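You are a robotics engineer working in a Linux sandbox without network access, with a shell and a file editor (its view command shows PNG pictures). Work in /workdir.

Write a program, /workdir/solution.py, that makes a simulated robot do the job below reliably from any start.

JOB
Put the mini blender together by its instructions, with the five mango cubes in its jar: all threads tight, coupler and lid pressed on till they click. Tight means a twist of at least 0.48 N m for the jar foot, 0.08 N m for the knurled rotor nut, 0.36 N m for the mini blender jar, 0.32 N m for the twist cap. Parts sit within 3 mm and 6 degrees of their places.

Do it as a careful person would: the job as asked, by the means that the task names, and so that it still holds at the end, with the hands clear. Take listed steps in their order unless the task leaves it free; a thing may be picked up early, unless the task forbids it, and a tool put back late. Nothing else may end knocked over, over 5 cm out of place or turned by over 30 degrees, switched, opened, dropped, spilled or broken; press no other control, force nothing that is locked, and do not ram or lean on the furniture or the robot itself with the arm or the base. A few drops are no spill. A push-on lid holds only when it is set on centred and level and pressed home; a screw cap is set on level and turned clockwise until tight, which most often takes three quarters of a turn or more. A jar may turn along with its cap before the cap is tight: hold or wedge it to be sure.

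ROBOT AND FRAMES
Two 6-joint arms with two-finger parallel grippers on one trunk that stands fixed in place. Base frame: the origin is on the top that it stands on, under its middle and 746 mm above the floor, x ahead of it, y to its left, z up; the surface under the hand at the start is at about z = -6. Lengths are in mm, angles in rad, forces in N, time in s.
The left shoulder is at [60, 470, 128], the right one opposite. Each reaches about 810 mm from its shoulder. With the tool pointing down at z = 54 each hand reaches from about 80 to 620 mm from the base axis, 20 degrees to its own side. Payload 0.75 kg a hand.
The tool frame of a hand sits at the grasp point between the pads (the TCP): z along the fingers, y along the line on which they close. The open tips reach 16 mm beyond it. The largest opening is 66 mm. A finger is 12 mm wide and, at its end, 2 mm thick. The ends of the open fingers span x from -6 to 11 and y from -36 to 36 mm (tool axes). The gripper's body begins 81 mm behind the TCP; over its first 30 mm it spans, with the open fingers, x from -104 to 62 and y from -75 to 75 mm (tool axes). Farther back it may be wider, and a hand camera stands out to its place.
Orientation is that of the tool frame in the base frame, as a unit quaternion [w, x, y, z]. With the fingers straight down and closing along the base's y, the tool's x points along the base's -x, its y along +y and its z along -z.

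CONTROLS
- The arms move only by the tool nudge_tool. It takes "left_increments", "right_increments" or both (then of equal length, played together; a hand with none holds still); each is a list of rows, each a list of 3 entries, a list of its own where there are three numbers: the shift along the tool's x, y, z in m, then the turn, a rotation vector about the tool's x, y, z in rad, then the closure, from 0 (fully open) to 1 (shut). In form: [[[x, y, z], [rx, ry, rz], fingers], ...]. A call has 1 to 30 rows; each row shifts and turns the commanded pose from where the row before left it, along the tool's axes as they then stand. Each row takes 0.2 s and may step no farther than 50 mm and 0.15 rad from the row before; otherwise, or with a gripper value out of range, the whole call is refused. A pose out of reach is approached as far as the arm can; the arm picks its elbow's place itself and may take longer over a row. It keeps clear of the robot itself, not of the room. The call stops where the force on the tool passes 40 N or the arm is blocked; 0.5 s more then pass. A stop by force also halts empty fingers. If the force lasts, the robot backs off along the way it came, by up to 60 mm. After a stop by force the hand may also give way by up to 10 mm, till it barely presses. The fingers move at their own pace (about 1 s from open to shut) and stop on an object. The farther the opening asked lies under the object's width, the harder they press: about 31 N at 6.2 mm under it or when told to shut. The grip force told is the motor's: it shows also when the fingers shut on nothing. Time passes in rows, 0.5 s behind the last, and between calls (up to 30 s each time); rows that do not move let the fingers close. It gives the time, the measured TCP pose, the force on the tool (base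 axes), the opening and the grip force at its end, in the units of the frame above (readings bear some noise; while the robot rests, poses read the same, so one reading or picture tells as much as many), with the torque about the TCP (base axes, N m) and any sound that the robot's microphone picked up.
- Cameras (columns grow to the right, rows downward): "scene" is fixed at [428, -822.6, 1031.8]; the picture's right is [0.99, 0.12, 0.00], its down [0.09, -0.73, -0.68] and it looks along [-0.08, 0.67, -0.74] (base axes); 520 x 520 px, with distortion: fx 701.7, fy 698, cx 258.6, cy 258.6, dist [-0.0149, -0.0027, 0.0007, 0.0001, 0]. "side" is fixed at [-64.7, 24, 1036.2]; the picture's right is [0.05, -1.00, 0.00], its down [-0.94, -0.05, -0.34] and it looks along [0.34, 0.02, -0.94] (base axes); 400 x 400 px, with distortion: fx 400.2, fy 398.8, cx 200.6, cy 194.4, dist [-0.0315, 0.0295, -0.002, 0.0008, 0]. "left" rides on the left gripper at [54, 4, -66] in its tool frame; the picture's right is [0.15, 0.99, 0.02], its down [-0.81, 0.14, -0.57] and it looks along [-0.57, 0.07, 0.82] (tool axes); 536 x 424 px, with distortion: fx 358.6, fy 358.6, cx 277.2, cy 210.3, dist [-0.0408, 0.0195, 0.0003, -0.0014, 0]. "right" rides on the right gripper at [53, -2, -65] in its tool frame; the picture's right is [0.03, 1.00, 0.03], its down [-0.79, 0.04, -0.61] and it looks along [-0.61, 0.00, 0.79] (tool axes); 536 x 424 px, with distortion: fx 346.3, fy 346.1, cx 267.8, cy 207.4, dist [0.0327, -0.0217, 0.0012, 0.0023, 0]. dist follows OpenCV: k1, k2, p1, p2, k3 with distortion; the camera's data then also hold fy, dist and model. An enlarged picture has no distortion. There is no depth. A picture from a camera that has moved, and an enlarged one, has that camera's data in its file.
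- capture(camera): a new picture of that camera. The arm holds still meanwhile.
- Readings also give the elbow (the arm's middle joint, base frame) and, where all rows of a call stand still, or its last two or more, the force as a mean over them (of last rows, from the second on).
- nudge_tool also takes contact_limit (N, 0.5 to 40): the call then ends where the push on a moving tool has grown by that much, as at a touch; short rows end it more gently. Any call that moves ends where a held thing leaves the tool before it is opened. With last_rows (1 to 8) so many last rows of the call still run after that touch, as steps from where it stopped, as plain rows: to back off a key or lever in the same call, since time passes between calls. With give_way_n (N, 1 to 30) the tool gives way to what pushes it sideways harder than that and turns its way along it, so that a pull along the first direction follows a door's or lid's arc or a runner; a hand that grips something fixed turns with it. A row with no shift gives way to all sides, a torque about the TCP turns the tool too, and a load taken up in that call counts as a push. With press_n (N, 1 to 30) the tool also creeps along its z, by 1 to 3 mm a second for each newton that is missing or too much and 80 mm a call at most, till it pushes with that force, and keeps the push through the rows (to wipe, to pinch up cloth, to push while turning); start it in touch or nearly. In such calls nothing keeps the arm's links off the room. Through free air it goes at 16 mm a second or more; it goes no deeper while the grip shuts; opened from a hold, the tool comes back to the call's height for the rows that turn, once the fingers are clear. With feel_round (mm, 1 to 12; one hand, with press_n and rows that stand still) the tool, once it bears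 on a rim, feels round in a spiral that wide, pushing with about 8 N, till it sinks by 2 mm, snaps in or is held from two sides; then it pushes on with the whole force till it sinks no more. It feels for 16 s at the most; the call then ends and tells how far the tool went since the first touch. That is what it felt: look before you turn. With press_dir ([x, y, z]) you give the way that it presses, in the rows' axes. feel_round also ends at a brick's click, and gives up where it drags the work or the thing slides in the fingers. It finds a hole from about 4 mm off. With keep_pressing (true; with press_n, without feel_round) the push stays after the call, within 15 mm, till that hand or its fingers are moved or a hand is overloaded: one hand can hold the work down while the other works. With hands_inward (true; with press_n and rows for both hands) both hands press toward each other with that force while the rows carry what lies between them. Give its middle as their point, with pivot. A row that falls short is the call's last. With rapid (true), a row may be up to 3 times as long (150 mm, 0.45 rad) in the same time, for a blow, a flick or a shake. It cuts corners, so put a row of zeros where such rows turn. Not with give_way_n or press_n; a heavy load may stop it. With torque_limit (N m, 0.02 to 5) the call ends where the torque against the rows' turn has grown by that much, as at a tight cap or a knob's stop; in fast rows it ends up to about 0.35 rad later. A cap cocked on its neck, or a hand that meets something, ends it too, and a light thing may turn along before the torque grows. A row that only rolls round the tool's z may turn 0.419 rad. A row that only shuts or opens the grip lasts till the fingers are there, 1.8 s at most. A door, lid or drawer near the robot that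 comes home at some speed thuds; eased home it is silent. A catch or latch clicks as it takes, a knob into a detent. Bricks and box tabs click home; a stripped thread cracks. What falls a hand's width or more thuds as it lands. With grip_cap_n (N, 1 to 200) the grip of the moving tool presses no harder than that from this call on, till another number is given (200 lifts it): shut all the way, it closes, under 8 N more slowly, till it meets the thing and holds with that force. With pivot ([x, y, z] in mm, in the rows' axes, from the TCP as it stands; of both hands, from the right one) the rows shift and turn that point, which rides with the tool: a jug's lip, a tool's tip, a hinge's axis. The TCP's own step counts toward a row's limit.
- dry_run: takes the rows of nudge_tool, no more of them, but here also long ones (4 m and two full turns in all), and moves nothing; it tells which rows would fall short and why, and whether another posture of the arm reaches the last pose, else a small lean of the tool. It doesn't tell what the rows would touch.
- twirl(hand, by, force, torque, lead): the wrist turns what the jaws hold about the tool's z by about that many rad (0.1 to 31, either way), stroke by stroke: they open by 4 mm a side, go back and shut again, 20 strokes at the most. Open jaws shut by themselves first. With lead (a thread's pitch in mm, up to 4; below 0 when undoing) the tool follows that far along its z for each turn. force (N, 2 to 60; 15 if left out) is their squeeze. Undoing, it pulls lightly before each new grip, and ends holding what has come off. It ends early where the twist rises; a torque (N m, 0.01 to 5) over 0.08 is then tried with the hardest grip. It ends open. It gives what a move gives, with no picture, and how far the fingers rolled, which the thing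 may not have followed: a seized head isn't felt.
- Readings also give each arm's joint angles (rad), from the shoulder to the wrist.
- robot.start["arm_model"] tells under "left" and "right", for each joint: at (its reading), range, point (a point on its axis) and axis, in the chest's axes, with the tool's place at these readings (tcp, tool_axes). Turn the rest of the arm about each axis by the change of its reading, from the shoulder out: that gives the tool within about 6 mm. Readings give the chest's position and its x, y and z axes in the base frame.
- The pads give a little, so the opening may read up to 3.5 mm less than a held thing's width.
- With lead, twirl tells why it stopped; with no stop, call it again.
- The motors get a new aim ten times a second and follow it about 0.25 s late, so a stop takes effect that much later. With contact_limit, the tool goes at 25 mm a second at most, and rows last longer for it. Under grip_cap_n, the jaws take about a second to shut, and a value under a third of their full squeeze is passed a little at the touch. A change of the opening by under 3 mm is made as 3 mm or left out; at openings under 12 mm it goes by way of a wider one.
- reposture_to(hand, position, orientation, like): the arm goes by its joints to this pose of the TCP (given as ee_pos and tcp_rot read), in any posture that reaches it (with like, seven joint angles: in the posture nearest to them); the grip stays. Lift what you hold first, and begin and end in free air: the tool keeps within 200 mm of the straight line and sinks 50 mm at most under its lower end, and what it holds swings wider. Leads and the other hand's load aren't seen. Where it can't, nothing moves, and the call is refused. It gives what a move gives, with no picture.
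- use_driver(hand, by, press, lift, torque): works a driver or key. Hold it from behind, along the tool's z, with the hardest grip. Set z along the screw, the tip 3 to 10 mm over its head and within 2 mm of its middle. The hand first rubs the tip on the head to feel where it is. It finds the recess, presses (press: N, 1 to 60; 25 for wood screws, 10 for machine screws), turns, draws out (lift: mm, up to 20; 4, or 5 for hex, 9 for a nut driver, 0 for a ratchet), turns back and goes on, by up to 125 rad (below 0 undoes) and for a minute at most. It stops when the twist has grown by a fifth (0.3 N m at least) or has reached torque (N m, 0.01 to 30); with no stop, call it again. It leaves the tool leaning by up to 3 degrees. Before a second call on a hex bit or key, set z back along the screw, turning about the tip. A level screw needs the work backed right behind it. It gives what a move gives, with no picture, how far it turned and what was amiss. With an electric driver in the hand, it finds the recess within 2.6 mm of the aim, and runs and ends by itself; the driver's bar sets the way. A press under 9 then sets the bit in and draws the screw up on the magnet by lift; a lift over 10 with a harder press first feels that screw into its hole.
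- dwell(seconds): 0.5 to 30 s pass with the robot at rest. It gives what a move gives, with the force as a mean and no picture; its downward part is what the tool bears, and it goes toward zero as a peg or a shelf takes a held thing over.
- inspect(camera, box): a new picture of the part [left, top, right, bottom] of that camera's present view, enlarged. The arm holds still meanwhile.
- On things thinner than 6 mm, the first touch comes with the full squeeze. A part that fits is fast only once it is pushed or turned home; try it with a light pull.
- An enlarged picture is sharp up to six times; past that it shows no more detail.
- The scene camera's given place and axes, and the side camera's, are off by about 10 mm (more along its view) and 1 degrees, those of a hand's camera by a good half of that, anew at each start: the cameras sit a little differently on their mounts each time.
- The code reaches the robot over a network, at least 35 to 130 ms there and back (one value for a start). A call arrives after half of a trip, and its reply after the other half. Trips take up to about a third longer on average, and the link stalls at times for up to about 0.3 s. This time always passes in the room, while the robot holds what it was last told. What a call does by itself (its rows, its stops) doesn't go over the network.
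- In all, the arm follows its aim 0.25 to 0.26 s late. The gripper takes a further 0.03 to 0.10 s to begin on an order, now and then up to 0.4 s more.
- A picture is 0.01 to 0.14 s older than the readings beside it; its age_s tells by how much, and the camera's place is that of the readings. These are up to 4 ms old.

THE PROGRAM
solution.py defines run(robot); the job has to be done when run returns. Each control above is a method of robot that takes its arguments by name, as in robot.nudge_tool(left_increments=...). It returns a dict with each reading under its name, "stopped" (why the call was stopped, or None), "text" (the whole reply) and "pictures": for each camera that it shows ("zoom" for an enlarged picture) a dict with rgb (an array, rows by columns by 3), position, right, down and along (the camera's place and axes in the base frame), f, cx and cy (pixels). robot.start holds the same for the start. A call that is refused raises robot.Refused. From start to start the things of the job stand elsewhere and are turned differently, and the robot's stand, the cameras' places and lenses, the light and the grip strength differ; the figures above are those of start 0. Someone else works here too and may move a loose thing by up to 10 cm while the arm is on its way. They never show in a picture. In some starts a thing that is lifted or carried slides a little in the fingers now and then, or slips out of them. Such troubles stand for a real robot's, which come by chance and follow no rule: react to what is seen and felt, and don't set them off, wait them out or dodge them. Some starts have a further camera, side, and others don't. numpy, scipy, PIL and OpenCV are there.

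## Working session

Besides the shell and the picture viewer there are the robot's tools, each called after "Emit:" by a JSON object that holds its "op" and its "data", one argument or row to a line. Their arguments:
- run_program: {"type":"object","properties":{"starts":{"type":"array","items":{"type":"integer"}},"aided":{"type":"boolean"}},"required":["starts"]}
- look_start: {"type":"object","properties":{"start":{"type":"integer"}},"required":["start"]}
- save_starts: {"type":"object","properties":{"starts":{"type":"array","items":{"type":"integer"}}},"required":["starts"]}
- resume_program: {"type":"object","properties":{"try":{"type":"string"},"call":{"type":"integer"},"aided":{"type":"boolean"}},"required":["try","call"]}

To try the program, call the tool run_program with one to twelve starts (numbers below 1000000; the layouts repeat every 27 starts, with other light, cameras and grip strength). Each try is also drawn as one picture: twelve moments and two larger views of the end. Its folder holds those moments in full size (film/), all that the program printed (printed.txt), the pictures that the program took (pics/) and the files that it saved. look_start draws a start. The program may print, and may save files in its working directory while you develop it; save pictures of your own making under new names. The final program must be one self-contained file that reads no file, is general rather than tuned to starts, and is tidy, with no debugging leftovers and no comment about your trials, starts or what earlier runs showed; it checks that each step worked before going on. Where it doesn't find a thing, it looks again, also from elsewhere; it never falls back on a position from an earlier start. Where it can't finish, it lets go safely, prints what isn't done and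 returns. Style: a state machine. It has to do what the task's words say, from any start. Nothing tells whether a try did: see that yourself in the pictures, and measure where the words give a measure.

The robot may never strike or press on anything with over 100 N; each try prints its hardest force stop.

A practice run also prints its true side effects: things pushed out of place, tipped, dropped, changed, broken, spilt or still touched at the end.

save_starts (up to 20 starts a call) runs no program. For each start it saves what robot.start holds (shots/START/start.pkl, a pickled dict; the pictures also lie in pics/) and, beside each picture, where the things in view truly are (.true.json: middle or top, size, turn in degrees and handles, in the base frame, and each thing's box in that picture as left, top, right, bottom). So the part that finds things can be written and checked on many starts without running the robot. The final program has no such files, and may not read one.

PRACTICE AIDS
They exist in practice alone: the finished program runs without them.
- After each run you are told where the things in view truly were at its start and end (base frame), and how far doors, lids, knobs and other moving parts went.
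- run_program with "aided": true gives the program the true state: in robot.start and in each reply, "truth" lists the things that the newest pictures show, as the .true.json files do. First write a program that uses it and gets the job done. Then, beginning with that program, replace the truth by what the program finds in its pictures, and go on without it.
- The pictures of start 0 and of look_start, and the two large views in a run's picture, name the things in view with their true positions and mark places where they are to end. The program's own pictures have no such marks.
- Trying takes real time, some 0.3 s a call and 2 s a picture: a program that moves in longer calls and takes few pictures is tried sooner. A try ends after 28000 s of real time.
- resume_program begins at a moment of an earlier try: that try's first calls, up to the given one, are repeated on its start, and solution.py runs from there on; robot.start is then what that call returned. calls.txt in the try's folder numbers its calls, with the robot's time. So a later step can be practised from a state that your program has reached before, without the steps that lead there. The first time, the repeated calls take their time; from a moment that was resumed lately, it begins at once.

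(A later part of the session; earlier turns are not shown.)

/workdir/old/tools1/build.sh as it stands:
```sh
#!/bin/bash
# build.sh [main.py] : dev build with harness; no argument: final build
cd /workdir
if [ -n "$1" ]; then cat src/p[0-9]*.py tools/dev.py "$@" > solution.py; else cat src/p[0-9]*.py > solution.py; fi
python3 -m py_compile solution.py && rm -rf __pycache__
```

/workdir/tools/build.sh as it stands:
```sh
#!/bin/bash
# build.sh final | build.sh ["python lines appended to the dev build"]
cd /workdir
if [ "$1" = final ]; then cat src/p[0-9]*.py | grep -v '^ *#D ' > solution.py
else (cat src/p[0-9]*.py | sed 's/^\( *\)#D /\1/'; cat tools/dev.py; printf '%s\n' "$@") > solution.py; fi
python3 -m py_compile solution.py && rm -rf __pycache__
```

```bash
cd /workdir; sed -n 1,260p src/p80_job.py
```

```text
# ---------------------------------------------------------------- the job

MOST_TROUBLES = 10                          # for one part
LAST_TURN = 0.55                            # the end of a thread, which is turned slowly


class Job:
    """A state machine: each state is a method that returns the next one."""

    def __init__(self, robot):
        self.link = Link(robot)
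        self.room = Room(self.link)
        self.finder, self.planner = Finder(self.room), Planner(self.room)
        self.to_do = list(STEPS)
        self.engaged = []                   # the holds whose fingers are at a part
        self.hold = None                    # the newest hold on the part in work
        self.in_hand = None                 # that part's pose in the tool frame
        self.on_seat = None                 # the turn with which it is set on its seat
        self.centre = None                  # the point about which it is screwed
        self.lost_cubes = 0                 # those that slipped over the jar
        self.begin_part()

    def begin_part(self):
        self.thing = None                   # the part in work, where it was last let go or seen
        self.carried = False
        self.room.set_in = None
        self.planner.tried.clear()
        self.turned = 0.0
        self.troubles = 0

    @property
    def part(self):
        return self.to_do[0]

    @property
    def arm(self):
        return self.hold.arm

    @property
    def delivery(self):
        return self.fill if self.part is CUBE else self.place if self.hold.part is self.part else self.hand_over

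    @property
    def fastening(self):
        return {"press": self.press, "screw": self.screw}.get(self.part.fastening, self.check)

    def work(self, state):
        while state:
            #D enter(self, state)
            try:
                state = state()
            except Trouble as trouble:
                print(f"{self.part.name}, {state.__name__}: {trouble}")
                self.troubles += 1
                state = state if state in (self.calibrate, self.take_stock) else self.recover
            if state and self.troubles >= MOST_TROUBLES:
                state = self.finish

    # ------------------------------------------------------------ handling

    def take(self, hold, frame):
        """Shut a hand on a part that stands still; returns the part's pose in the tool frame."""
        arm, part = hold.arm, hold.part
        arm.jaws = hold.loose
        self.room.travel(arm, backed(frame @ hold.tool, hold.way))
        seen = self.room.cameras[arm].look_for(part.shape.sized(self.room.scale), frame, 7)
        if not seen.support:
            raise Trouble("it is not where it was")
        frame = at_rest(Estimate(frame, [1.5, 1.5, 1, LEVEL, LEVEL, 0.1]).refined(seen).frame)
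        #D log('take', part.name, off(part, frame), round(seen.support, 2))
        tool = frame @ hold.tool
        arm.settle(backed(tool, hold.way - 8), 1.5, 3, 0.03)
        self.engaged.append(hold)
        for way in (6, 0):
            arm.move(backed(tool, way), 5)
            if arm.miss(backed(tool, way))[:3] @ tool[:3, 2] > 8:
                raise Trouble("the fingers met something")
            if way:
                arm.settle(backed(tool, way), 0.8, 1.2)
        #D before = arm.miss(tool)[:3]
        arm.grip(OPENING if hold.grip.inside else 0, hold.grip.force)
        #D log('  gripped', arm.opening, round(hold.opening, 1), before.round(1), arm.miss(tool)[:3].round(1))
        if not hold.is_shut_on_part():
            raise Trouble("the fingers missed it")
        centred = np.eye(3)[:2] if hold.grip.inside else tool[None, :3, 1]
        return inverse(arm.frame) @ shift(*-centred.T @ centred @ arm.miss(tool)[:3]) @ frame

    def carry(self, hold, in_hand):
        self.hold, self.in_hand, self.carried = hold, in_hand, True
        self.arm.load = apply(in_hand, hold.part.body.skin * self.room.scale)

    def let_go(self, but=None):
        """Open the hands that are at a part, but for one that carries it on, and draw them back."""
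        holds = [hold for hold in self.engaged if hold is not but]
        self.engaged, self.carried = [but] if but else [], bool(but)
        for hold in holds:
            hold.arm.relax()
        for hold in holds:
            hold.arm.load = hold.arm.load[:0]
            hold.arm.grip(hold.loose)
        for hold in holds[::-1]:
            hold.arm.anchor()
            hold.arm.move(backed(hold.arm.frame, hold.way), 6)

    def watch(self, arm):
        """Bring an arm's camera to look at the seat from beside the other hand's work."""
        seat, tip = self.room.seat(self.part), self.part.grips[0].tip
        busy = [(WORKSPACE, shift(*place + tip * UP)) for place in (seat[:3, 3], self.thing.place)]
        distance, lean = [(320, 0.5), (280, 0.8), (350, 0.3)][self.troubles % 3]
        return self.room.face(arm, seat[:3, 3] + 10 * UP, distance, lean, avoid=busy)

    def find_seat(self, arm):
        """Make sure with one arm's camera of where the blender stands."""
        room = self.room
        for _ in range(3):
            found = self.watch(arm).look_for(room.stack_shape(self.part), room.seat(self.part), 20)
            if found.support:
                room.base.frame = shift(*found.place[:2], room.base.place[2])
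                #D log('seat', off(BASE, room.base.frame), round(found.support, 2))
                return
            self.finder.find_base(arm)
        raise Trouble("its seat is not to be seen")

    def held(self, slip=1.0):
        """Where the held part should be by now, give or take some slip."""
        tool = self.arm.frame
        frame, lever = tool @ self.in_hand, np.eye(6)
        lever[:3, 3:] = np.cross(np.eye(3), frame[:3, 3] - apply(tool, TIP)).T
        doubt = np.diag([2 * slip, 0.5, 2 * slip, 0.02, 0.05 * slip, 0.03]) ** 2
        return Estimate(frame, lever @ rotated(doubt, tool[:3, :3]) @ lever.T)

    def measure(self, expected, radius=6):
        """Where the part and its seat are, by both cameras."""
        room, height = self.room, self.part.seat * self.room.scale
        shape, stack = self.part.shape.sized(room.scale), room.stack_shape(self.part)
        seat = Estimate(shift(*room.base.place[:2], room.table + height), [4, 4, 1, 0.006, 0.006, 0.1])

        def seen_by(camera):
            part = camera.look_for(shape, expected.frame, radius, 0.08, behind=[(stack, seat.frame)])
            under = camera.look_for(stack, seat.frame, radius + 4, behind=[(shape, expected.frame)])
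            return part, under if seat.agrees(under) else unseen(seat.frame)

        own, other = seen_by(room.cameras[self.arm]), seen_by(room.cameras[room.other[self.arm]])
        part, seat = fused([expected.refined(own[0]), seat.refined(own[1])], other)
        part.support = (own[0].support + other[0].support) / 2
        room.base.frame = shift(*seat.place - height * UP)
        #D measured(self, expected, own, other, part, seat)
        return part, seat

    def has_slid(self):
        """Search for a part that may have slid and swung in the fingers, and note its new pose."""
        room, part, expected = self.room, self.part, self.held(slip=5)
        shape, tip = part.shape.sized(room.scale), self.arm.frame @ shift(*TIP)
        swings = sorted(np.arange(-0.6, 0.6, 5 / (part.height + part.girth + 20)), key=abs)
        guesses = [tip @ pose(rot(angle * Y_AXIS)) @ inverse(tip) @ expected.frame for angle in swings]
        points = np.vstack([apply(guess, shape.points) for guess in guesses])
        views = [camera.look(points, 15, [(room.stack_shape(part), room.seat(part))])
                 for camera in room.cameras.values()]
        options = [expected.frame] + [expected.refined(match(view, shape, guesses, 14, 0.05)).frame for view in views]
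        fits = [[match(view, shape, [option], 4, 0.02) for view in views] for option in options]
        supports = np.array([[found.support or shape.enough for found in pair] for pair in fits])
        best = supports.sum(1).argmax()
        #D log('  slid?', supports.round(2).tolist(), [twist_of(inverse(tip) @ o @ inverse(options[0]) @ tip).round(2) for o in options[1:]])
        if (supports[best] - supports[0]).sum() < 0.1 or supports[best].max() <= shape.enough:
            return False
        for found in fits[best]:
            expected = expected.refined(found) if found.support > shape.enough else expected
        self.in_hand = inverse(self.arm.frame) @ expected.frame
        return True

    def measure_held(self):
        """Bring the held part's pose in the hand up to date; returns its offset from its seat."""
        if not self.hold.is_shut_on_part():
            raise Trouble("it is no longer in the fingers")
        found, seat = self.measure(self.held())
        if found.support < self.part.sure and self.has_slid():
            found, seat = self.measure(self.held())
        if not seat.support or not found.support:
            raise Trouble("it is not seen over its seat")
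        self.in_hand = inverse(self.arm.frame) @ found.frame
        return found.place - seat.place

    def above(self, height):
        """The tool's pose with the held part at a height over its seat."""
        return raised(self.room.seat(self.part) @ self.on_seat @ inverse(self.in_hand), height * self.room.scale)

    def release(self):
        """Let the part go where it is set in; returns where it and its seat are seen then."""
        if self.hold in self.engaged:
            self.thing.frame = upright(self.held().frame)
            self.room.base.frame = shift(*self.thing.place[:2], self.room.base.place[2])
            if self.part.fastening in ("lay", "drop"):
                self.thing.frame[2, 3] = self.room.seat(self.part)[2, 3]
        self.let_go()
        found, seat = self.measure(Estimate(self.thing.frame, [4, 4, 4, 0.05, 0.05, 1]), 8)
        if not found.support:
            raise Trouble("it is not seen on its seat")
        self.thing.frame = upright(found.frame)
        return found, seat

    def turn(self, tools, **options):
        """Turn the held part through these poses of the tool, pressing it down; returns why it stopped."""
        arm, before = self.arm, self.arm.frame
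        stopped = arm.send(arm.route(tools), press=self.part.push, at=self.centre, **options)
        self.turned += (0.3 - rotvec(arm.frame[:3, :3] @ before[:3, :3].T)[2]) % (2 * np.pi) - 0.3
        if stopped and "torque" not in stopped:
            raise Trouble(stopped)
        return stopped

    # ------------------------------------------------------------ states

    def calibrate(self):
        room = self.room
        self.finder.find_mounts()
        self.finder.find_base(room.arms[0])
        for arm in room.arms:
            self.finder.survey_base(arm)
            room.park(arm)
        room.table = room.base.place[2]
        room.fixtures.append((LEAFLET, room.base.frame))
        return self.take_stock

    def take_stock(self):
        room = self.room
        self.finder.take_stock(self.to_do)
        if not any(thing.part is JAR for thing in room.loose):
            raise Trouble("the jar is not to be found")
        room.floor = TRAYS, shift(z=room.table)
        for thing in [thing for thing in room.loose if thing.part in (FOOT, LID)]:
            for roll in (-1.2, 1.2):
                self.finder.calibrate_on(room.nearer_arm(thing.place), thing, (210, 0.05, roll), 18)
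        room.base.frame = shift(*room.survey[room.base])
        room.table = room.base.place[2]
        return self.find

    def find(self):
        for thing in self.finder.candidates(self.part, [self.thing] if self.thing else []):
            tilt = ASLANT if tilt_of(thing.frame) > LEVEL else LEVEL
            if self.finder.locate(self.room.nearer_arm(thing.place), thing, tilt):
                self.thing = thing
                return self.pick
        if self.part is CUBE and self.lost_cubes >= self.to_do.count(CUBE):
            print("A cube that slipped over the jar is nowhere on the table; it is taken to have fallen in.")
            return self.go_on
        raise Trouble("it is not to be found")

    def pick(self):
        room = self.room
        self.hold = self.planner.for_picking(self.thing)
        self.find_seat(room.other[self.arm])
        self.carry(self.hold, self.take(self.hold, self.thing.frame))
        room.loose.remove(self.thing)
        self.arm.move(raised(self.arm.frame, 30), 8)
        return self.delivery

    def hand_over(self):
        """Hold a part that lay upside down out to the other hand, which takes it by its top."""
        room, giver, in_hand = self.room, self.arm, self.in_hand @ self.part.flip(self.room.scale)
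        tool, hold = self.planner.for_handing_over(self.part, giver, in_hand)
        room.park(hold.arm)
```

```bash
cd /workdir; sed -n 260,500p src/p80_job.py
```

```text
        room.park(hold.arm)
        room.travel(giver, tool)
        frame = giver.frame @ in_hand
        room.travel(hold.arm, backed(frame @ hold.tool, hold.way + 20))
        seen = room.cameras[hold.arm].look_for(self.part.shape.sized(room.scale), frame, 14, 0.06, any_turn=True)
        hold = hold.about(twist_of(inverse(seen.frame) @ frame)[5])
        self.carry(hold, self.take(hold, seen.frame))
        self.thing = Thing(self.part, upright(self.thing.frame))
        self.let_go(but=hold)
        room.park(giver)
        self.find_seat(giver)
        return self.place

    def place(self):
        """Line the held part up over its seat, with the fingertips clear of that too."""
        arm, part = self.arm, self.part
        self.hold.tool = inverse(self.in_hand)
        self.on_seat = self.planner.for_placing(self.hold)
        if self.on_seat is None:
            return self.put_back
        self.room.travel(arm, self.above(part.entry + 20 + part.height / 8))
        self.measure_held()
        for _ in range(4):
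            lowest = apply(inverse(self.in_hand), finger_corners(0, 1))[:, 2].min(initial=0)
            tool = self.above(part.entry + 4 - lowest)
            if arm.leeway(tool) < -0.06:
                raise Trouble("the arm does not reach its seat this way")
            arm.move(tool, 5)
            arm.settle(tool, 0.6 * part.play)
            aside = np.hypot(*self.measure_held()[:2])
            if aside < part.play and tilt_of(self.held().frame) < 0.06:
                break
        if aside > 2 * part.play:
            raise Trouble("it does not line up")
        return self.check if part.fastening == "drop" else self.lower

    def lower(self):
        """Lower the held part till it bears on its seat."""
        room, arm, part = self.room, self.arm, self.part
        self.link.heard = ""
        for height in np.arange(part.rests - 5, part.entry - 1, 5)[::-1]:
            arm.move(self.above(height), 2)
            reached = -arm.miss(self.above(0))[2] / room.scale
            #D log('  lower', round(height, 1), 'reached', round(reached, 1), arm.miss(self.above(0))[:2].round(1), truly(part).split(' yaw')[0])
            if height + 7 < reached < part.entry + 3:
                break
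        offset = self.measure_held()
        if np.hypot(*offset[:2]) > 2 * part.play or offset[2] > (part.rests + part.entry) / 2 + 0.5:
            raise Trouble("it does not go in")
        self.carried, room.set_in, self.thing.frame = False, self.thing, upright(self.held().frame)
        return self.fastening if self.hold.turns else self.regrip

    def press(self):
        arm, joints = self.arm, self.arm.joints
        for force in (12, 20, 26, 32):
            if "snap" in self.link.heard or arm.send([joints], 3, 0, force, self.held().place):
                break
            #D log('  press', force, self.link.heard, arm.reading('wrist_force'), (self.held().frame - self.room.seat(self.part))[:3, 3])
        if "snap" not in self.link.heard:
            raise Trouble("it does not click")
        return self.check

    def screw(self):
        """One brisk stroke, which ends where the twist rises or is about to."""
        arm, part = self.arm, self.part
        self.centre = apply(arm.frame @ self.in_hand, self.hold.grip.tip * UP)
        arm.go([arm.joints], eager=0, press=part.push, at=self.centre)
        if part.held_under and len(self.engaged) == 1:
            steadying = self.planner.for_steadying(self.hold, self.planner.stroke(arm, self.centre, part.turn)[::2])
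            if not steadying:
                raise Trouble(f"the other hand does not get at the {part.held_under.name}")
            self.take(steadying, self.room.seat(part.held_under))
        free = part.turn - LAST_TURN
        stroke = self.planner.stroke(arm, self.centre, max(free - self.turned, LAST_TURN) + NOTCH,
                                     NOTCH if part is NUT else NOTCH / 2)
        stopped = self.turn(stroke, torque_limit=max(part.twist / 4, 0.06))
        #D log('  stroke', len(stroke), stopped, 'turned', round(np.degrees(self.turned)), 'M', arm.reading('torque'), arm.opening, (self.held().frame - self.room.seat(part))[:3, 3].round(1), truly(part))
        if self.turned > 1.3 * part.turn + 4:
            self.turned = 0.0
            raise Trouble("it does not get tight")
        return self.tighten if stopped or self.turned > free - NOTCH else self.regrip

    def tighten(self):
        """Turn on in small steps till the twist is surely high enough, or stays high."""
        arm, enough, twists, borne = self.arm, self.part.twist, [], 0.0
        friction = 0.05 + 0.25 * abs(np.sin(self.hold.lean))       # what the joints may add to the reading
        arm.go([arm.joints], eager=0, press=self.part.push, at=self.centre)
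        for tool in self.planner.stroke(arm, self.centre, 1.4, NOTCH / 4):
            self.turn([tool], rest=0, twist=borne)
            twists.append(arm.reading("torque")[2])
            borne = (borne + np.clip(twists[-1], 0, enough)) / 2
            #D TW.append((round(twists[-1], 2).item(), round(np.degrees(self.turned))))
            if twists[-1] > enough + max(friction, enough / 2) or np.sum(np.greater(twists, enough)) > 11:
                #D log('  tight', TW, arm.opening, truly(self.part)); TW.clear()
                return self.check
            if len(twists) > 5 and max(twists[-6:]) < enough / 2:
                #D log('  loose', TW, arm.opening, truly(self.part)); TW.clear()
                return self.screw
        #D log('  not tight', TW, arm.opening, truly(self.part)); TW.clear()
        return self.regrip

    def regrip(self):
        self.release()
        watcher = self.room.other[self.arm]
        self.hold = self.planner.for_turning(self.part, self.thing.frame, max(self.part.turn - self.turned, 0.7))
        self.in_hand = inverse(self.hold.tool)
        if self.arm is watcher:
            self.watch(self.room.other[watcher])
        self.in_hand = self.take(self.hold, self.thing.frame)
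        return self.fastening

    def check(self):
        found, seat = self.release()
        aside = apart(found.place, seat.place) if seat.support else 0
        amiss = max(aside / 3, abs(found.place[2] - seat.place[2]) / 2.7, tilt_of(found.frame) / 0.1)
        if amiss > (2 if self.part.fastening == "press" else 1):       # a click tells more than a picture
            raise Trouble("it does not sit right")
        self.room.built.append(self.part)
        return self.go_on

    def fill(self):
        """Lower a cube into the jar and let it go there."""
        room, arm = self.room, self.arm
        opening = self.hold.opening + 6
        mouth = self.planner.for_filling(arm, opening)
        room.travel(arm, backed(room.seat(JAR) @ mouth.tool, mouth.way + 15))
        if not self.measure(self.held())[1].support:
            raise Trouble("the jar is not where it was")
        tool = room.seat(JAR) @ mouth.tool
        arm.settle(backed(tool, mouth.way), 1.5, 3, 0.03)
        arm.move(tool, 6)
        if not self.hold.is_shut_on_part():
            raise Trouble("it is no longer in the fingers")
        self.hold.loose, self.hold.way = opening, mouth.way
        self.let_go()
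        return self.go_on

    def go_on(self):
        self.to_do.pop(0)
        self.begin_part()
        return self.find if self.to_do else self.finish

    def recover(self):
        """Get back to a state from which the part in work can be tried again."""
        if self.carried:
            self.let_go(but=self.hold)
        for arm in self.room.arms:
            at_part = any(hold.arm is arm for hold in self.engaged)
            if self.carried if at_part else arm.ran_into_something:
                arm.relax()
                arm.move(raised(arm.frame, 35), 6)
        if self.carried:
            if self.hold.is_shut_on_part():
                self.find_seat(self.room.other[self.arm])
                return self.put_back if self.troubles % 4 == 0 else self.delivery
            self.thing.frame = self.held().frame
            self.lost_cubes += self.part is CUBE and apart(self.thing.place, self.room.base.place) < BASE.girth
        self.let_go()
        on_blender = self.thing and apart(self.thing.place, self.room.base.place) < BASE.girth
        return self.review if on_blender and self.part is not CUBE else self.find

    def review(self):
        """See whether the part, which no hand holds, is on its seat."""
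        room, part = self.room, self.part
        room.set_in, self.thing.frame = self.thing, room.seat(part)
        room.park(self.arm)
        self.find_seat(room.other[self.arm])
        self.thing.frame = room.seat(part)
        is_there = any(self.finder.locate(self.arm, self.thing, tilt) for tilt in (LEVEL, ASLANT))
        offset = (self.thing.frame - room.seat(part))[:3, 3] + part.girth * tilt_of(self.thing.frame) * UP
        if is_there and np.hypot(*offset[:2]) < 5 and offset[2] < part.rests + 5:
            return self.check if self.fastening == self.check else self.regrip
        room.set_in = None
        if part is RING:
            return self.brush_in
        room.loose += [self.thing] * is_there
        return self.pick if is_there else self.find

    def brush_in(self):
        """If the ring has come to lie on the foot's rim, push it in with the tips of the shut fingers."""
        room, arm = self.room, self.arm
        camera, shape, stack = room.cameras[arm], RING.shape.sized(room.scale), room.stack_shape(RING)
        seat = camera.look_for(stack, room.seat(RING), 10).frame
        cocked = [seat @ spin(k * np.pi / 4) @ pose(rot(-0.22 * Y_AXIS), (4, 0, 9)) for k in range(8)]
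        found = match(camera.look(apply(seat, shape.points), 15, [(stack, seat)]), shape, cocked, 8, 0.1)
        #D log('cocked', round(found.support, 2), found.place - seat[:3, 3], np.degrees(found.frame[:2, 2]), truly(RING))
        if found.support < shape.enough or found.place[2] < seat[2, 3] + 4:
            return self.find
        out, way = heading(bearing(found.place - seat[:3, 3])), apart(found.place, seat[:3, 3]) + 7
        tip = apply(seat, (RING.girth * room.scale + 1 + way) * out + RING.entry * room.scale * UP)
        lean = rot(-0.3 * heading(bearing(tip - arm.shoulder) + np.pi / 2))
        tools = [tool_at(tip, lean @ tool_axes(bearing(out) + side * np.pi / 2)) for side in (1, -1)]
        tool = max(tools, key=arm.leeway)
        arm.jaws = 0
        room.travel(arm, raised(tool, 35))
        for height in (3.5, 2):
            arm.move(raised(tool, height), 6)
            arm.settle(raised(tool, height), 1, 0.8)
            arm.move(shift(*-way * out) @ raised(tool, height), 3)
        arm.move(raised(tool, 35), 8)
        return self.review

    def put_back(self):
        """Set the carried part down where it was taken, or near there."""
        tool = self.planner.for_setting_down(self.arm, self.thing.frame, self.in_hand)
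        self.room.travel(self.arm, raised(tool, 30))
        self.arm.settle(raised(tool, 20), 1.5, 3, 0.03)
        self.arm.move(tool, 5)
        self.thing.frame = tool @ self.in_hand
        self.room.loose.append(self.thing)
        self.let_go()
        self.troubles += 1
        return self.find

    def finish(self):
        """Put down what is still held, take the hands away and tell what is left."""
        for _ in range(3):
            try:
                if self.carried:
                    self.put_back()
                self.let_go()
                for arm in self.room.arms:
                    self.room.park(arm)
                break
            except Trouble as trouble:
                print(f"Taking the hands away: {trouble}")
        print("Not done: " + ", ".join(part.name for part in self.to_do) if self.to_do else "The blender is together.")


def run(robot):
    job = Job(robot)
    job.work(job.calibrate)
```

```bash
cd /workdir; tools/build.sh; cat tools/dev.py | head -120; cat tools/sum.sh
```

```text
# ---------------------------------------------------------------- DEV HARNESS (not in the final program)
import pickle, sys, os, types, time, builtins, traceback
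np.set_printoptions(precision=2,suppress=True,linewidth=240)
TRUE={BASE:'mini blender base',COUPLER:'drive coupler',FOOT:'jar foot',ROTOR:'four-winged rotor',NUT:'knurled rotor nut',RING:'sealing ring',JAR:'mini blender jar',LID:'mini blender lid',CAP:'twist cap',CUBE:'mango cube'}
for _k,_v in list(globals().items()):
    if isinstance(_v,Part) and len(_v.lies)>1: globals()[_k+'_OVER']=_v.lies[1]
_v=None
SKIP=[]; TW=[]; SPY=None; LOGF=None; RESUME=None; STOP=None; FIX=None; T0=time.time()
class Done(Exception): pass
def log(*a):
    if LOGF is None: return builtins.print(*a)
    builtins.print(f'[{SPY.n}]',*a,file=LOGF,flush=True)
def print(*a,**k):
    builtins.print(*a,**k)
    if LOGF: log('!!',*a)
class Spy:
    def __init__(s,robot,n=0):
        s.r=robot; s.start=robot.start; s.Refused=robot.Refused; s.n=n; s.truth={}; s.cubes=[]; s.note(robot.start); s.f=open('log.pkl','wb'); s.v=open('views.pkl','wb'); s.pics=0; s.t=0
    def note(s,r):
        for t in r.get('truth') or []:
            s.truth[t['name']]=t
            if t['name']=='mango cube': s.cubes=[c for c in s.cubes if np.linalg.norm(np.subtract(c['centre'],t['centre']))>12]+[t]
    def __getattr__(s,name):
        def f(**k):
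            r=getattr(s.r,name)(**k); s.n+=1; s.note(r); s.pics+=name in('inspect','capture'); s.t=r.get('time_s',s.t)
            pickle.dump((s.n,name,k,{a:b for a,b in r.items() if a not in('pictures','text')}),s.f); s.f.flush()
            known=('time_s','left_','right_','chest','truth','pictures','text','stopped','left joints','right joints','stops so far','head pan')
            ex={a:b for a,b in r.items() if not a.startswith(known)}
            if r['stopped'] or (ex and name not in('inspect','capture')): log('   >>',name,r['stopped'] or '',ex or '')
            return r
        return f
def true_frame(t):
    c=np.array(t['centre'],float); c[2]-=t['size'][2]/2; y=np.radians(t['yaw']); c[2]=(c[2]+t['foot_top_z'][0])/2
    if t['name']=='mini blender jar': c-=heading(y)*(t['size'][0]-t['size'][1])/2
    return pose(rot(y*UP),c)
def off(part,frame):
    T=SPY.cubes if part is CUBE else [SPY.truth[TRUE[part.kind]]] if TRUE[part.kind] in SPY.truth else []
    if not T: return f'at {frame[:3,3].round(1)}'
    return f'at {frame[:3,3].round(1)} off {min((frame[:3,3]-true_frame(t)[:3,3] for t in T),key=np.linalg.norm).round(1)}'
def truly(part):
    t,b=SPY.truth.get(TRUE[part]),SPY.truth.get(TRUE[BASE])
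    if not t or not b: return ''
    l=SPY.truth.get(TRUE[LID]) if part is CAP else None
    return f"TRUE {((true_frame(t)-true_frame(b))[:3,3]-part.seat*JOB.room.scale*UP).round(1)} yaw {t['yaw']:.0f} tilt {t['tilt']} base yaw {b['yaw']:.0f} tilt {b['tilt']} {b['centre'][:2]}"+(f" lid yaw {l['yaw']:.0f}" if l else '')
def measured(job,expected,own,other,part,seat):
    rel=lambda a,b:f'{(a.place-b.place).round(1)}({a.support:.2f})' if a.support else '--'
    log('  measure',job.part.name,'rel',(part.place-seat.place).round(1),'tilt',np.degrees(part.frame[:2,2]).round(1),'| moved',(part.place-expected.place).round(1),'own',rel(own[0],part),rel(own[1],seat),'other',rel(other[0],part),rel(other[1],seat),truly(job.part))
def named(o):
    for k,v in globals().items():
        if v is o: return k
class _P(pickle.Pickler):
    def persistent_id(s,o):
        if o is SPY: return 'robot'
        if isinstance(o,(type,types.FunctionType)) and globals().get(o.__name__) is o and o.__module__==_P.__module__: return o.__name__
        if isinstance(o,(Part,Block)): return named(o)
        if isinstance(o,np.ndarray) and o.size>100000: return 'None'
class _U(pickle.Unpickler):
    def persistent_load(s,p): return SPY if p=='robot' else globals().get(p)
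def keep(view,**k):
    B=[(b.faces,f) if isinstance(b,Block) else (b,f) for b,f in view.blockers]
    _P(SPY.v).dump(dict(n=SPY.n,pic=SPY.pics-1,frame=view.frame,blockers=B,truth=dict(SPY.truth),cubes=SPY.cubes,state=STATE,part=JOB.to_do and JOB.part,built=list(JOB.room.built),scale=JOB.room.scale,**k)); SPY.v.flush()
def seen(camera,view,shape,guess,found,radius,tilt,any_turn):
    kind=[p for q in TRUE for p in q.lies if p.shape.rings is shape.rings and p.shape.lumps is shape.lumps]
    keep(view,kind=kind[0] if kind else None,shape=None if kind else shape,guess=guess,found=found,args=(radius,tilt,any_turn),hand=camera.arm.name)
    if found.support<shape.enough: log('   unseen',camera.arm.name,kind[0].name if kind else 'stack',round(found.support,2))
def scanned(view,centre,hints): keep(view,kind='scan',centre=centre,hints=hints)
def draw(view,items,name): pass
def enter(job,state):
    global JOB,STATE
    JOB=job; STATE=state.__name__
    os.makedirs('ck',exist_ok=True)
    if not os.path.exists(f'ck/{SPY.n}.pkl'):
        with open(f'ck/{SPY.n}.pkl','wb') as f: _P(f).dump((job,state.__name__))
    tag=f"{job.part.name if job.to_do else ''}:{STATE}"
    log('==',tag,f'sim {SPY.t:.0f}s real {time.time()-T0:.0f}s cpu {time.process_time():.0f}s')
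    if STOP and STOP in tag and SPY.n>(RESUME[1] if RESUME else 0): raise Done
def run(robot):
    global SPY,LOGF
    LOGF=open('dev.txt','w'); SPY=Spy(robot,RESUME[1] if RESUME else 0)
    if RESUME:
        job,state=_U(open(f'/workdir/runs/{RESUME[0]}/ck/{RESUME[1]}.pkl','rb')).load()
        if FIX: state=FIX(job) or state
    else:
        job,state=Job(SPY),'calibrate'
        for p in SKIP: job.to_do.remove(p)
    try: job.work(getattr(job,state))
    except Done: pass
    except Exception: log(traceback.format_exc()); raise
#!/bin/bash
# sum.sh runprefix : troubles and end of each try
for d in /workdir/runs/$1*; do echo "-- $(basename $d): $(grep '==' $d/dev.txt | tail -1)"; grep -e '!!' -e Error $d/dev.txt | sed -E 's/; the commanded pose is now the measured one//; s/!! //' | cut -c1-150; done
```

Emit:
{"op": "run_program", "data": {
  "starts": [139,151,152,153],
  "aided": true
}}

```text
start 139: the program ran to its end; ended at 1710 s after 896 calls; force stops 0; side effects: none; picture: runs/066_start139/film.png
truly, at the start (base frame, mm): mini blender base middle [367.0, 54.0, 45.0], turned 142.0 degrees; four-winged rotor middle [276.0, 364.0, 9.0], turned 63.0 degrees; sealing ring middle [425.0, 350.0, 27.0], turned 87.0 degrees; mango cube middle [178.0, -322.0, 20.0], turned 114.0 degrees; mango cube middle [190.0, -271.0, 20.0], turned -19.0 degrees; mango cube middle [291.0, 307.0, 12.0], turned 146.0 degrees; mango cube middle [256.0, -261.0, 20.0], turned -109.0 degrees; mango cube middle [111.0, -240.0, 8.0], turned -8.0 degrees; drive coupler middle [260.0, 248.0, 9.0], turned 179.0 degrees; jar foot middle [414.0, 219.0, 26.0], turned 54.0 degrees; knurled rotor nut middle [256.0, -327.0, 18.0], turned 129.0 degrees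; mini blender jar middle [381.0, -181.0, 66.0], turned -38.0 degrees; mini blender lid middle [244.0, -162.0, 17.0], turned -122.0 degrees; twist cap middle [367.0, -327.0, 15.0], turned -75.0 degrees; blender jar tray middle [300.0, -233.0, 5.0], turned -93.0 degrees; small fruit board middle [248.0, -296.0, 6.0], turned 87.0 degrees
truly, at the end (base frame, mm): mini blender base middle [367.0, 54.0, 45.0], turned 141.0 degrees; four-winged rotor middle [367.0, 54.0, 116.0], turned 64.0 degrees; sealing ring middle [367.0, 53.0, 107.0], turned -120.0 degrees; mango cube middle [386.0, 58.0, 119.0], turned 73.0 degrees; mango cube middle [376.0, 74.0, 134.0], turned -29.0 degrees; mango cube middle [383.0, 38.0, 136.0], turned 132.0 degrees; mango cube middle [359.0, 72.0, 118.0], turned 15.0 degrees; mango cube middle [392.0, 59.0, 143.0], turned 16.0 degrees; drive coupler middle [367.0, 54.0, 89.0], turned -70.0 degrees; jar foot middle [367.0, 54.0, 106.0], turned -166.0 degrees; knurled rotor nut middle [367.0, 54.0, 132.0], turned 65.0 degrees; mini blender jar middle [357.0, 69.0, 173.0], turned 125.0 degrees; mini blender lid middle [367.0, 54.0, 243.0], turned 139.0 degrees; twist cap middle [367.0, 54.0, 262.0], turned 24.0 degrees; blender parts tray middle [345.0, 300.0, 11.0], turned -97.0 degrees; small fruit board middle [248.0, -296.0, 6.0], turned 87.0 degrees
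The blender is together.

start 151: the program ran to its end; ended at 1783 s after 939 calls; force stops 0; side effects: none; picture: runs/066_start151/film.png
truly, at the start (base frame, mm): mini blender base middle [319.0, 2.0, 44.0], turned -65.0 degrees; four-winged rotor middle [285.0, 383.0, 7.0], turned -95.0 degrees; sealing ring middle [447.0, 332.0, 25.0], turned -77.0 degrees; mango cube middle [286.0, 290.0, 10.0], turned -54.0 degrees; mango cube middle [162.0, -261.0, 18.0], turned -97.0 degrees; mango cube middle [113.0, -334.0, 18.0], turned -128.0 degrees; mango cube middle [201.0, -274.0, 18.0], turned 89.0 degrees; mango cube middle [229.0, -341.0, 18.0], turned -117.0 degrees; drive coupler middle [274.0, 245.0, 7.0], turned -118.0 degrees; jar foot middle [410.0, 240.0, 25.0], turned -60.0 degrees; knurled rotor nut middle [180.0, -324.0, 15.0], turned -64.0 degrees; mini blender jar middle [332.0, -228.0, 65.0], turned 116.0 degrees; mini blender lid middle [197.0, -181.0, 15.0], turned -49.0 degrees; twist cap middle [304.0, -336.0, 13.0], turned 68.0 degrees; blender jar tray middle [239.0, -258.0, 3.0], turned -101.0 degrees; mini blender leaflet middle [558.0, -50.0, 129.0], turned -104.0 degrees
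truly, at the end (base frame, mm): mini blender base middle [319.0, 4.0, 44.0], turned -68.0 degrees; four-winged rotor middle [319.0, 5.0, 117.0], turned 69.0 degrees; sealing ring middle [319.0, 4.0, 108.0], turned 67.0 degrees; mango cube middle [303.0, -11.0, 131.0], turned -111.0 degrees; mango cube middle [342.0, -1.0, 142.0], turned -149.0 degrees; mango cube middle [300.0, 13.0, 122.0], turned -26.0 degrees; mango cube middle [337.0, 14.0, 127.0], turned 143.0 degrees; mango cube middle [317.0, 25.0, 134.0], turned -108.0 degrees; drive coupler middle [319.0, 4.0, 89.0], turned -19.0 degrees; jar foot middle [319.0, 4.0, 107.0], turned 64.0 degrees; knurled rotor nut middle [319.0, 4.0, 133.0], turned 24.0 degrees; mini blender jar middle [337.0, 10.0, 175.0], turned 19.0 degrees; mini blender lid middle [319.0, 4.0, 247.0], turned 87.0 degrees; twist cap middle [319.0, 4.0, 266.0], turned -140.0 degrees; blender parts tray middle [362.0, 291.0, 9.0], turned -100.0 degrees; small fruit board middle [179.0, -307.0, 3.0], turned 79.0 degrees
coupler, lower: it does not go in
rotor, pick: it is not where it was
The blender is together.

start 152: the program ran to its end; ended at 1641 s after 889 calls; force stops 0; side effects: none; picture: runs/066_start152/film.png
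truly, at the start (base frame, mm): mini blender base middle [355.0, 78.0, 39.0], turned 76.0 degrees; four-winged rotor middle [254.0, 406.0, 3.0], turned -76.0 degrees; sealing ring middle [401.0, 427.0, 23.0], turned -83.0 degrees; mango cube middle [304.0, -283.0, 13.0], turned -107.0 degrees; mango cube middle [276.0, -246.0, 13.0], turned 49.0 degrees; mango cube middle [284.0, 336.0, 6.0], turned -73.0 degrees; mango cube middle [349.0, -272.0, 13.0], turned 37.0 degrees; mango cube middle [214.0, -263.0, 2.0], turned 136.0 degrees; drive coupler middle [249.0, 283.0, 3.0], turned 43.0 degrees; jar foot middle [403.0, 316.0, 20.0], turned -85.0 degrees; knurled rotor nut middle [352.0, -213.0, 11.0], turned 145.0 degrees; mini blender jar middle [471.0, -127.0, 60.0], turned -28.0 degrees; mini blender lid middle [314.0, -122.0, 11.0], turned -47.0 degrees; twist cap middle [490.0, -243.0, 9.0], turned -81.0 degrees; small fruit board middle [349.0, -247.0, -1.0], turned 97.0 degrees; blender jar tray middle [387.0, -180.0, -1.0], turned -83.0 degrees
truly, at the end (base frame, mm): mini blender base middle [342.0, 77.0, 39.0], turned 52.0 degrees; four-winged rotor middle [341.0, 77.0, 110.0], turned 103.0 degrees; sealing ring middle [341.0, 77.0, 101.0], turned 62.0 degrees; mango cube middle [329.0, 60.0, 116.0], turned 152.0 degrees; mango cube middle [341.0, 97.0, 128.0], turned -29.0 degrees; mango cube middle [358.0, 65.0, 118.0], turned -146.0 degrees; mango cube middle [322.0, 82.0, 113.0], turned -21.0 degrees; mango cube middle [353.0, 93.0, 112.0], turned 156.0 degrees; drive coupler middle [342.0, 77.0, 83.0], turned 127.0 degrees; jar foot middle [342.0, 77.0, 100.0], turned 15.0 degrees; knurled rotor nut middle [342.0, 77.0, 126.0], turned 176.0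 degrees; mini blender jar middle [335.0, 94.0, 167.0], turned 111.0 degrees; mini blender lid middle [342.0, 77.0, 237.0], turned 74.0 degrees; twist cap middle [342.0, 77.0, 256.0], turned -151.0 degrees; ripe mango bottle middle [315.0, -570.0, 62.0], turned -29.0 degrees; blender parts tray middle [330.0, 357.0, 6.0], turned -83.0 degrees
The blender is together.

start 153: the program ran to its end; ended at 1951 s after 967 calls; force stops 0; side effects: none; picture: runs/066_start153/film.png
truly, at the start (base frame, mm): mini blender base middle [321.0, 50.0, 37.0], turned -130.0 degrees; four-winged rotor middle [274.0, 393.0, 2.0], turned 153.0 degrees; sealing ring middle [437.0, 369.0, 21.0], turned 86.0 degrees; mango cube middle [248.0, -268.0, 12.0], turned 162.0 degrees; mango cube middle [288.0, 317.0, 5.0], turned 164.0 degrees; mango cube middle [290.0, -290.0, 12.0], turned -152.0 degrees; mango cube middle [318.0, -216.0, 12.0], turned -45.0 degrees; mango cube middle [157.0, -212.0, 1.0], turned -47.0 degrees; drive coupler middle [256.0, 266.0, 2.0], turned 13.0 degrees; jar foot middle [427.0, 279.0, 19.0], turned 61.0 degrees; knurled rotor nut middle [271.0, -228.0, 10.0], turned 177.0 degrees; mini blender jar middle [441.0, -130.0, 58.0], turned 155.0 degrees; mini blender lid middle [293.0, -125.0, 10.0], turned 90.0 degrees; twist cap middle [431.0, -246.0, 8.0], turned -59.0 degrees; blender jar tray middle [355.0, -190.0, -2.0], turned -89.0 degrees; small fruit board middle [307.0, -255.0, -2.0], turned 91.0 degrees
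truly, at the end (base frame, mm): mini blender base middle [314.0, 50.0, 37.0], turned -141.0 degrees; four-winged rotor middle [313.0, 50.0, 106.0], turned 45.0 degrees; sealing ring middle [314.0, 49.0, 98.0], turned -11.0 degrees; mango cube middle [309.0, 69.0, 109.0], turned -78.0 degrees; mango cube middle [314.0, 29.0, 107.0], turned -148.0 degrees; mango cube middle [333.0, 45.0, 108.0], turned -174.0 degrees; mango cube middle [315.0, 72.0, 127.0], turned 47.0 degrees; mango cube middle [335.0, 57.0, 123.0], turned -116.0 degrees; drive coupler middle [314.0, 50.0, 80.0], turned -66.0 degrees; jar foot middle [314.0, 50.0, 97.0], turned -173.0 degrees; knurled rotor nut middle [314.0, 50.0, 122.0], turned -131.0 degrees; mini blender jar middle [324.0, 35.0, 163.0], turned -55.0 degrees; mini blender lid middle [314.0, 50.0, 231.0], turned 165.0 degrees; twist cap middle [314.0, 50.0, 250.0], turned 34.0 degrees; green mango bottle middle [375.0, -570.0, 69.0], turned 45.0 degrees; ripe mango bottle middle [204.0, -561.0, 69.0], turned -27.0 degrees
sealing ring, place: stopped in row 9 (left hand): the held thing left the tool; the commanded pose is now the measured one
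sealing ring, place: there is no clear way
mango cube, pick: it is not where it was
The blender is together.
```

```bash
cd /workdir; cp -r src old/src066; tools/build.sh final; grep -n 'truth\|open(\|#D\|pickle' solution.py; wc solution.py
```

```text
  2110  12382 105180 solution.py
```

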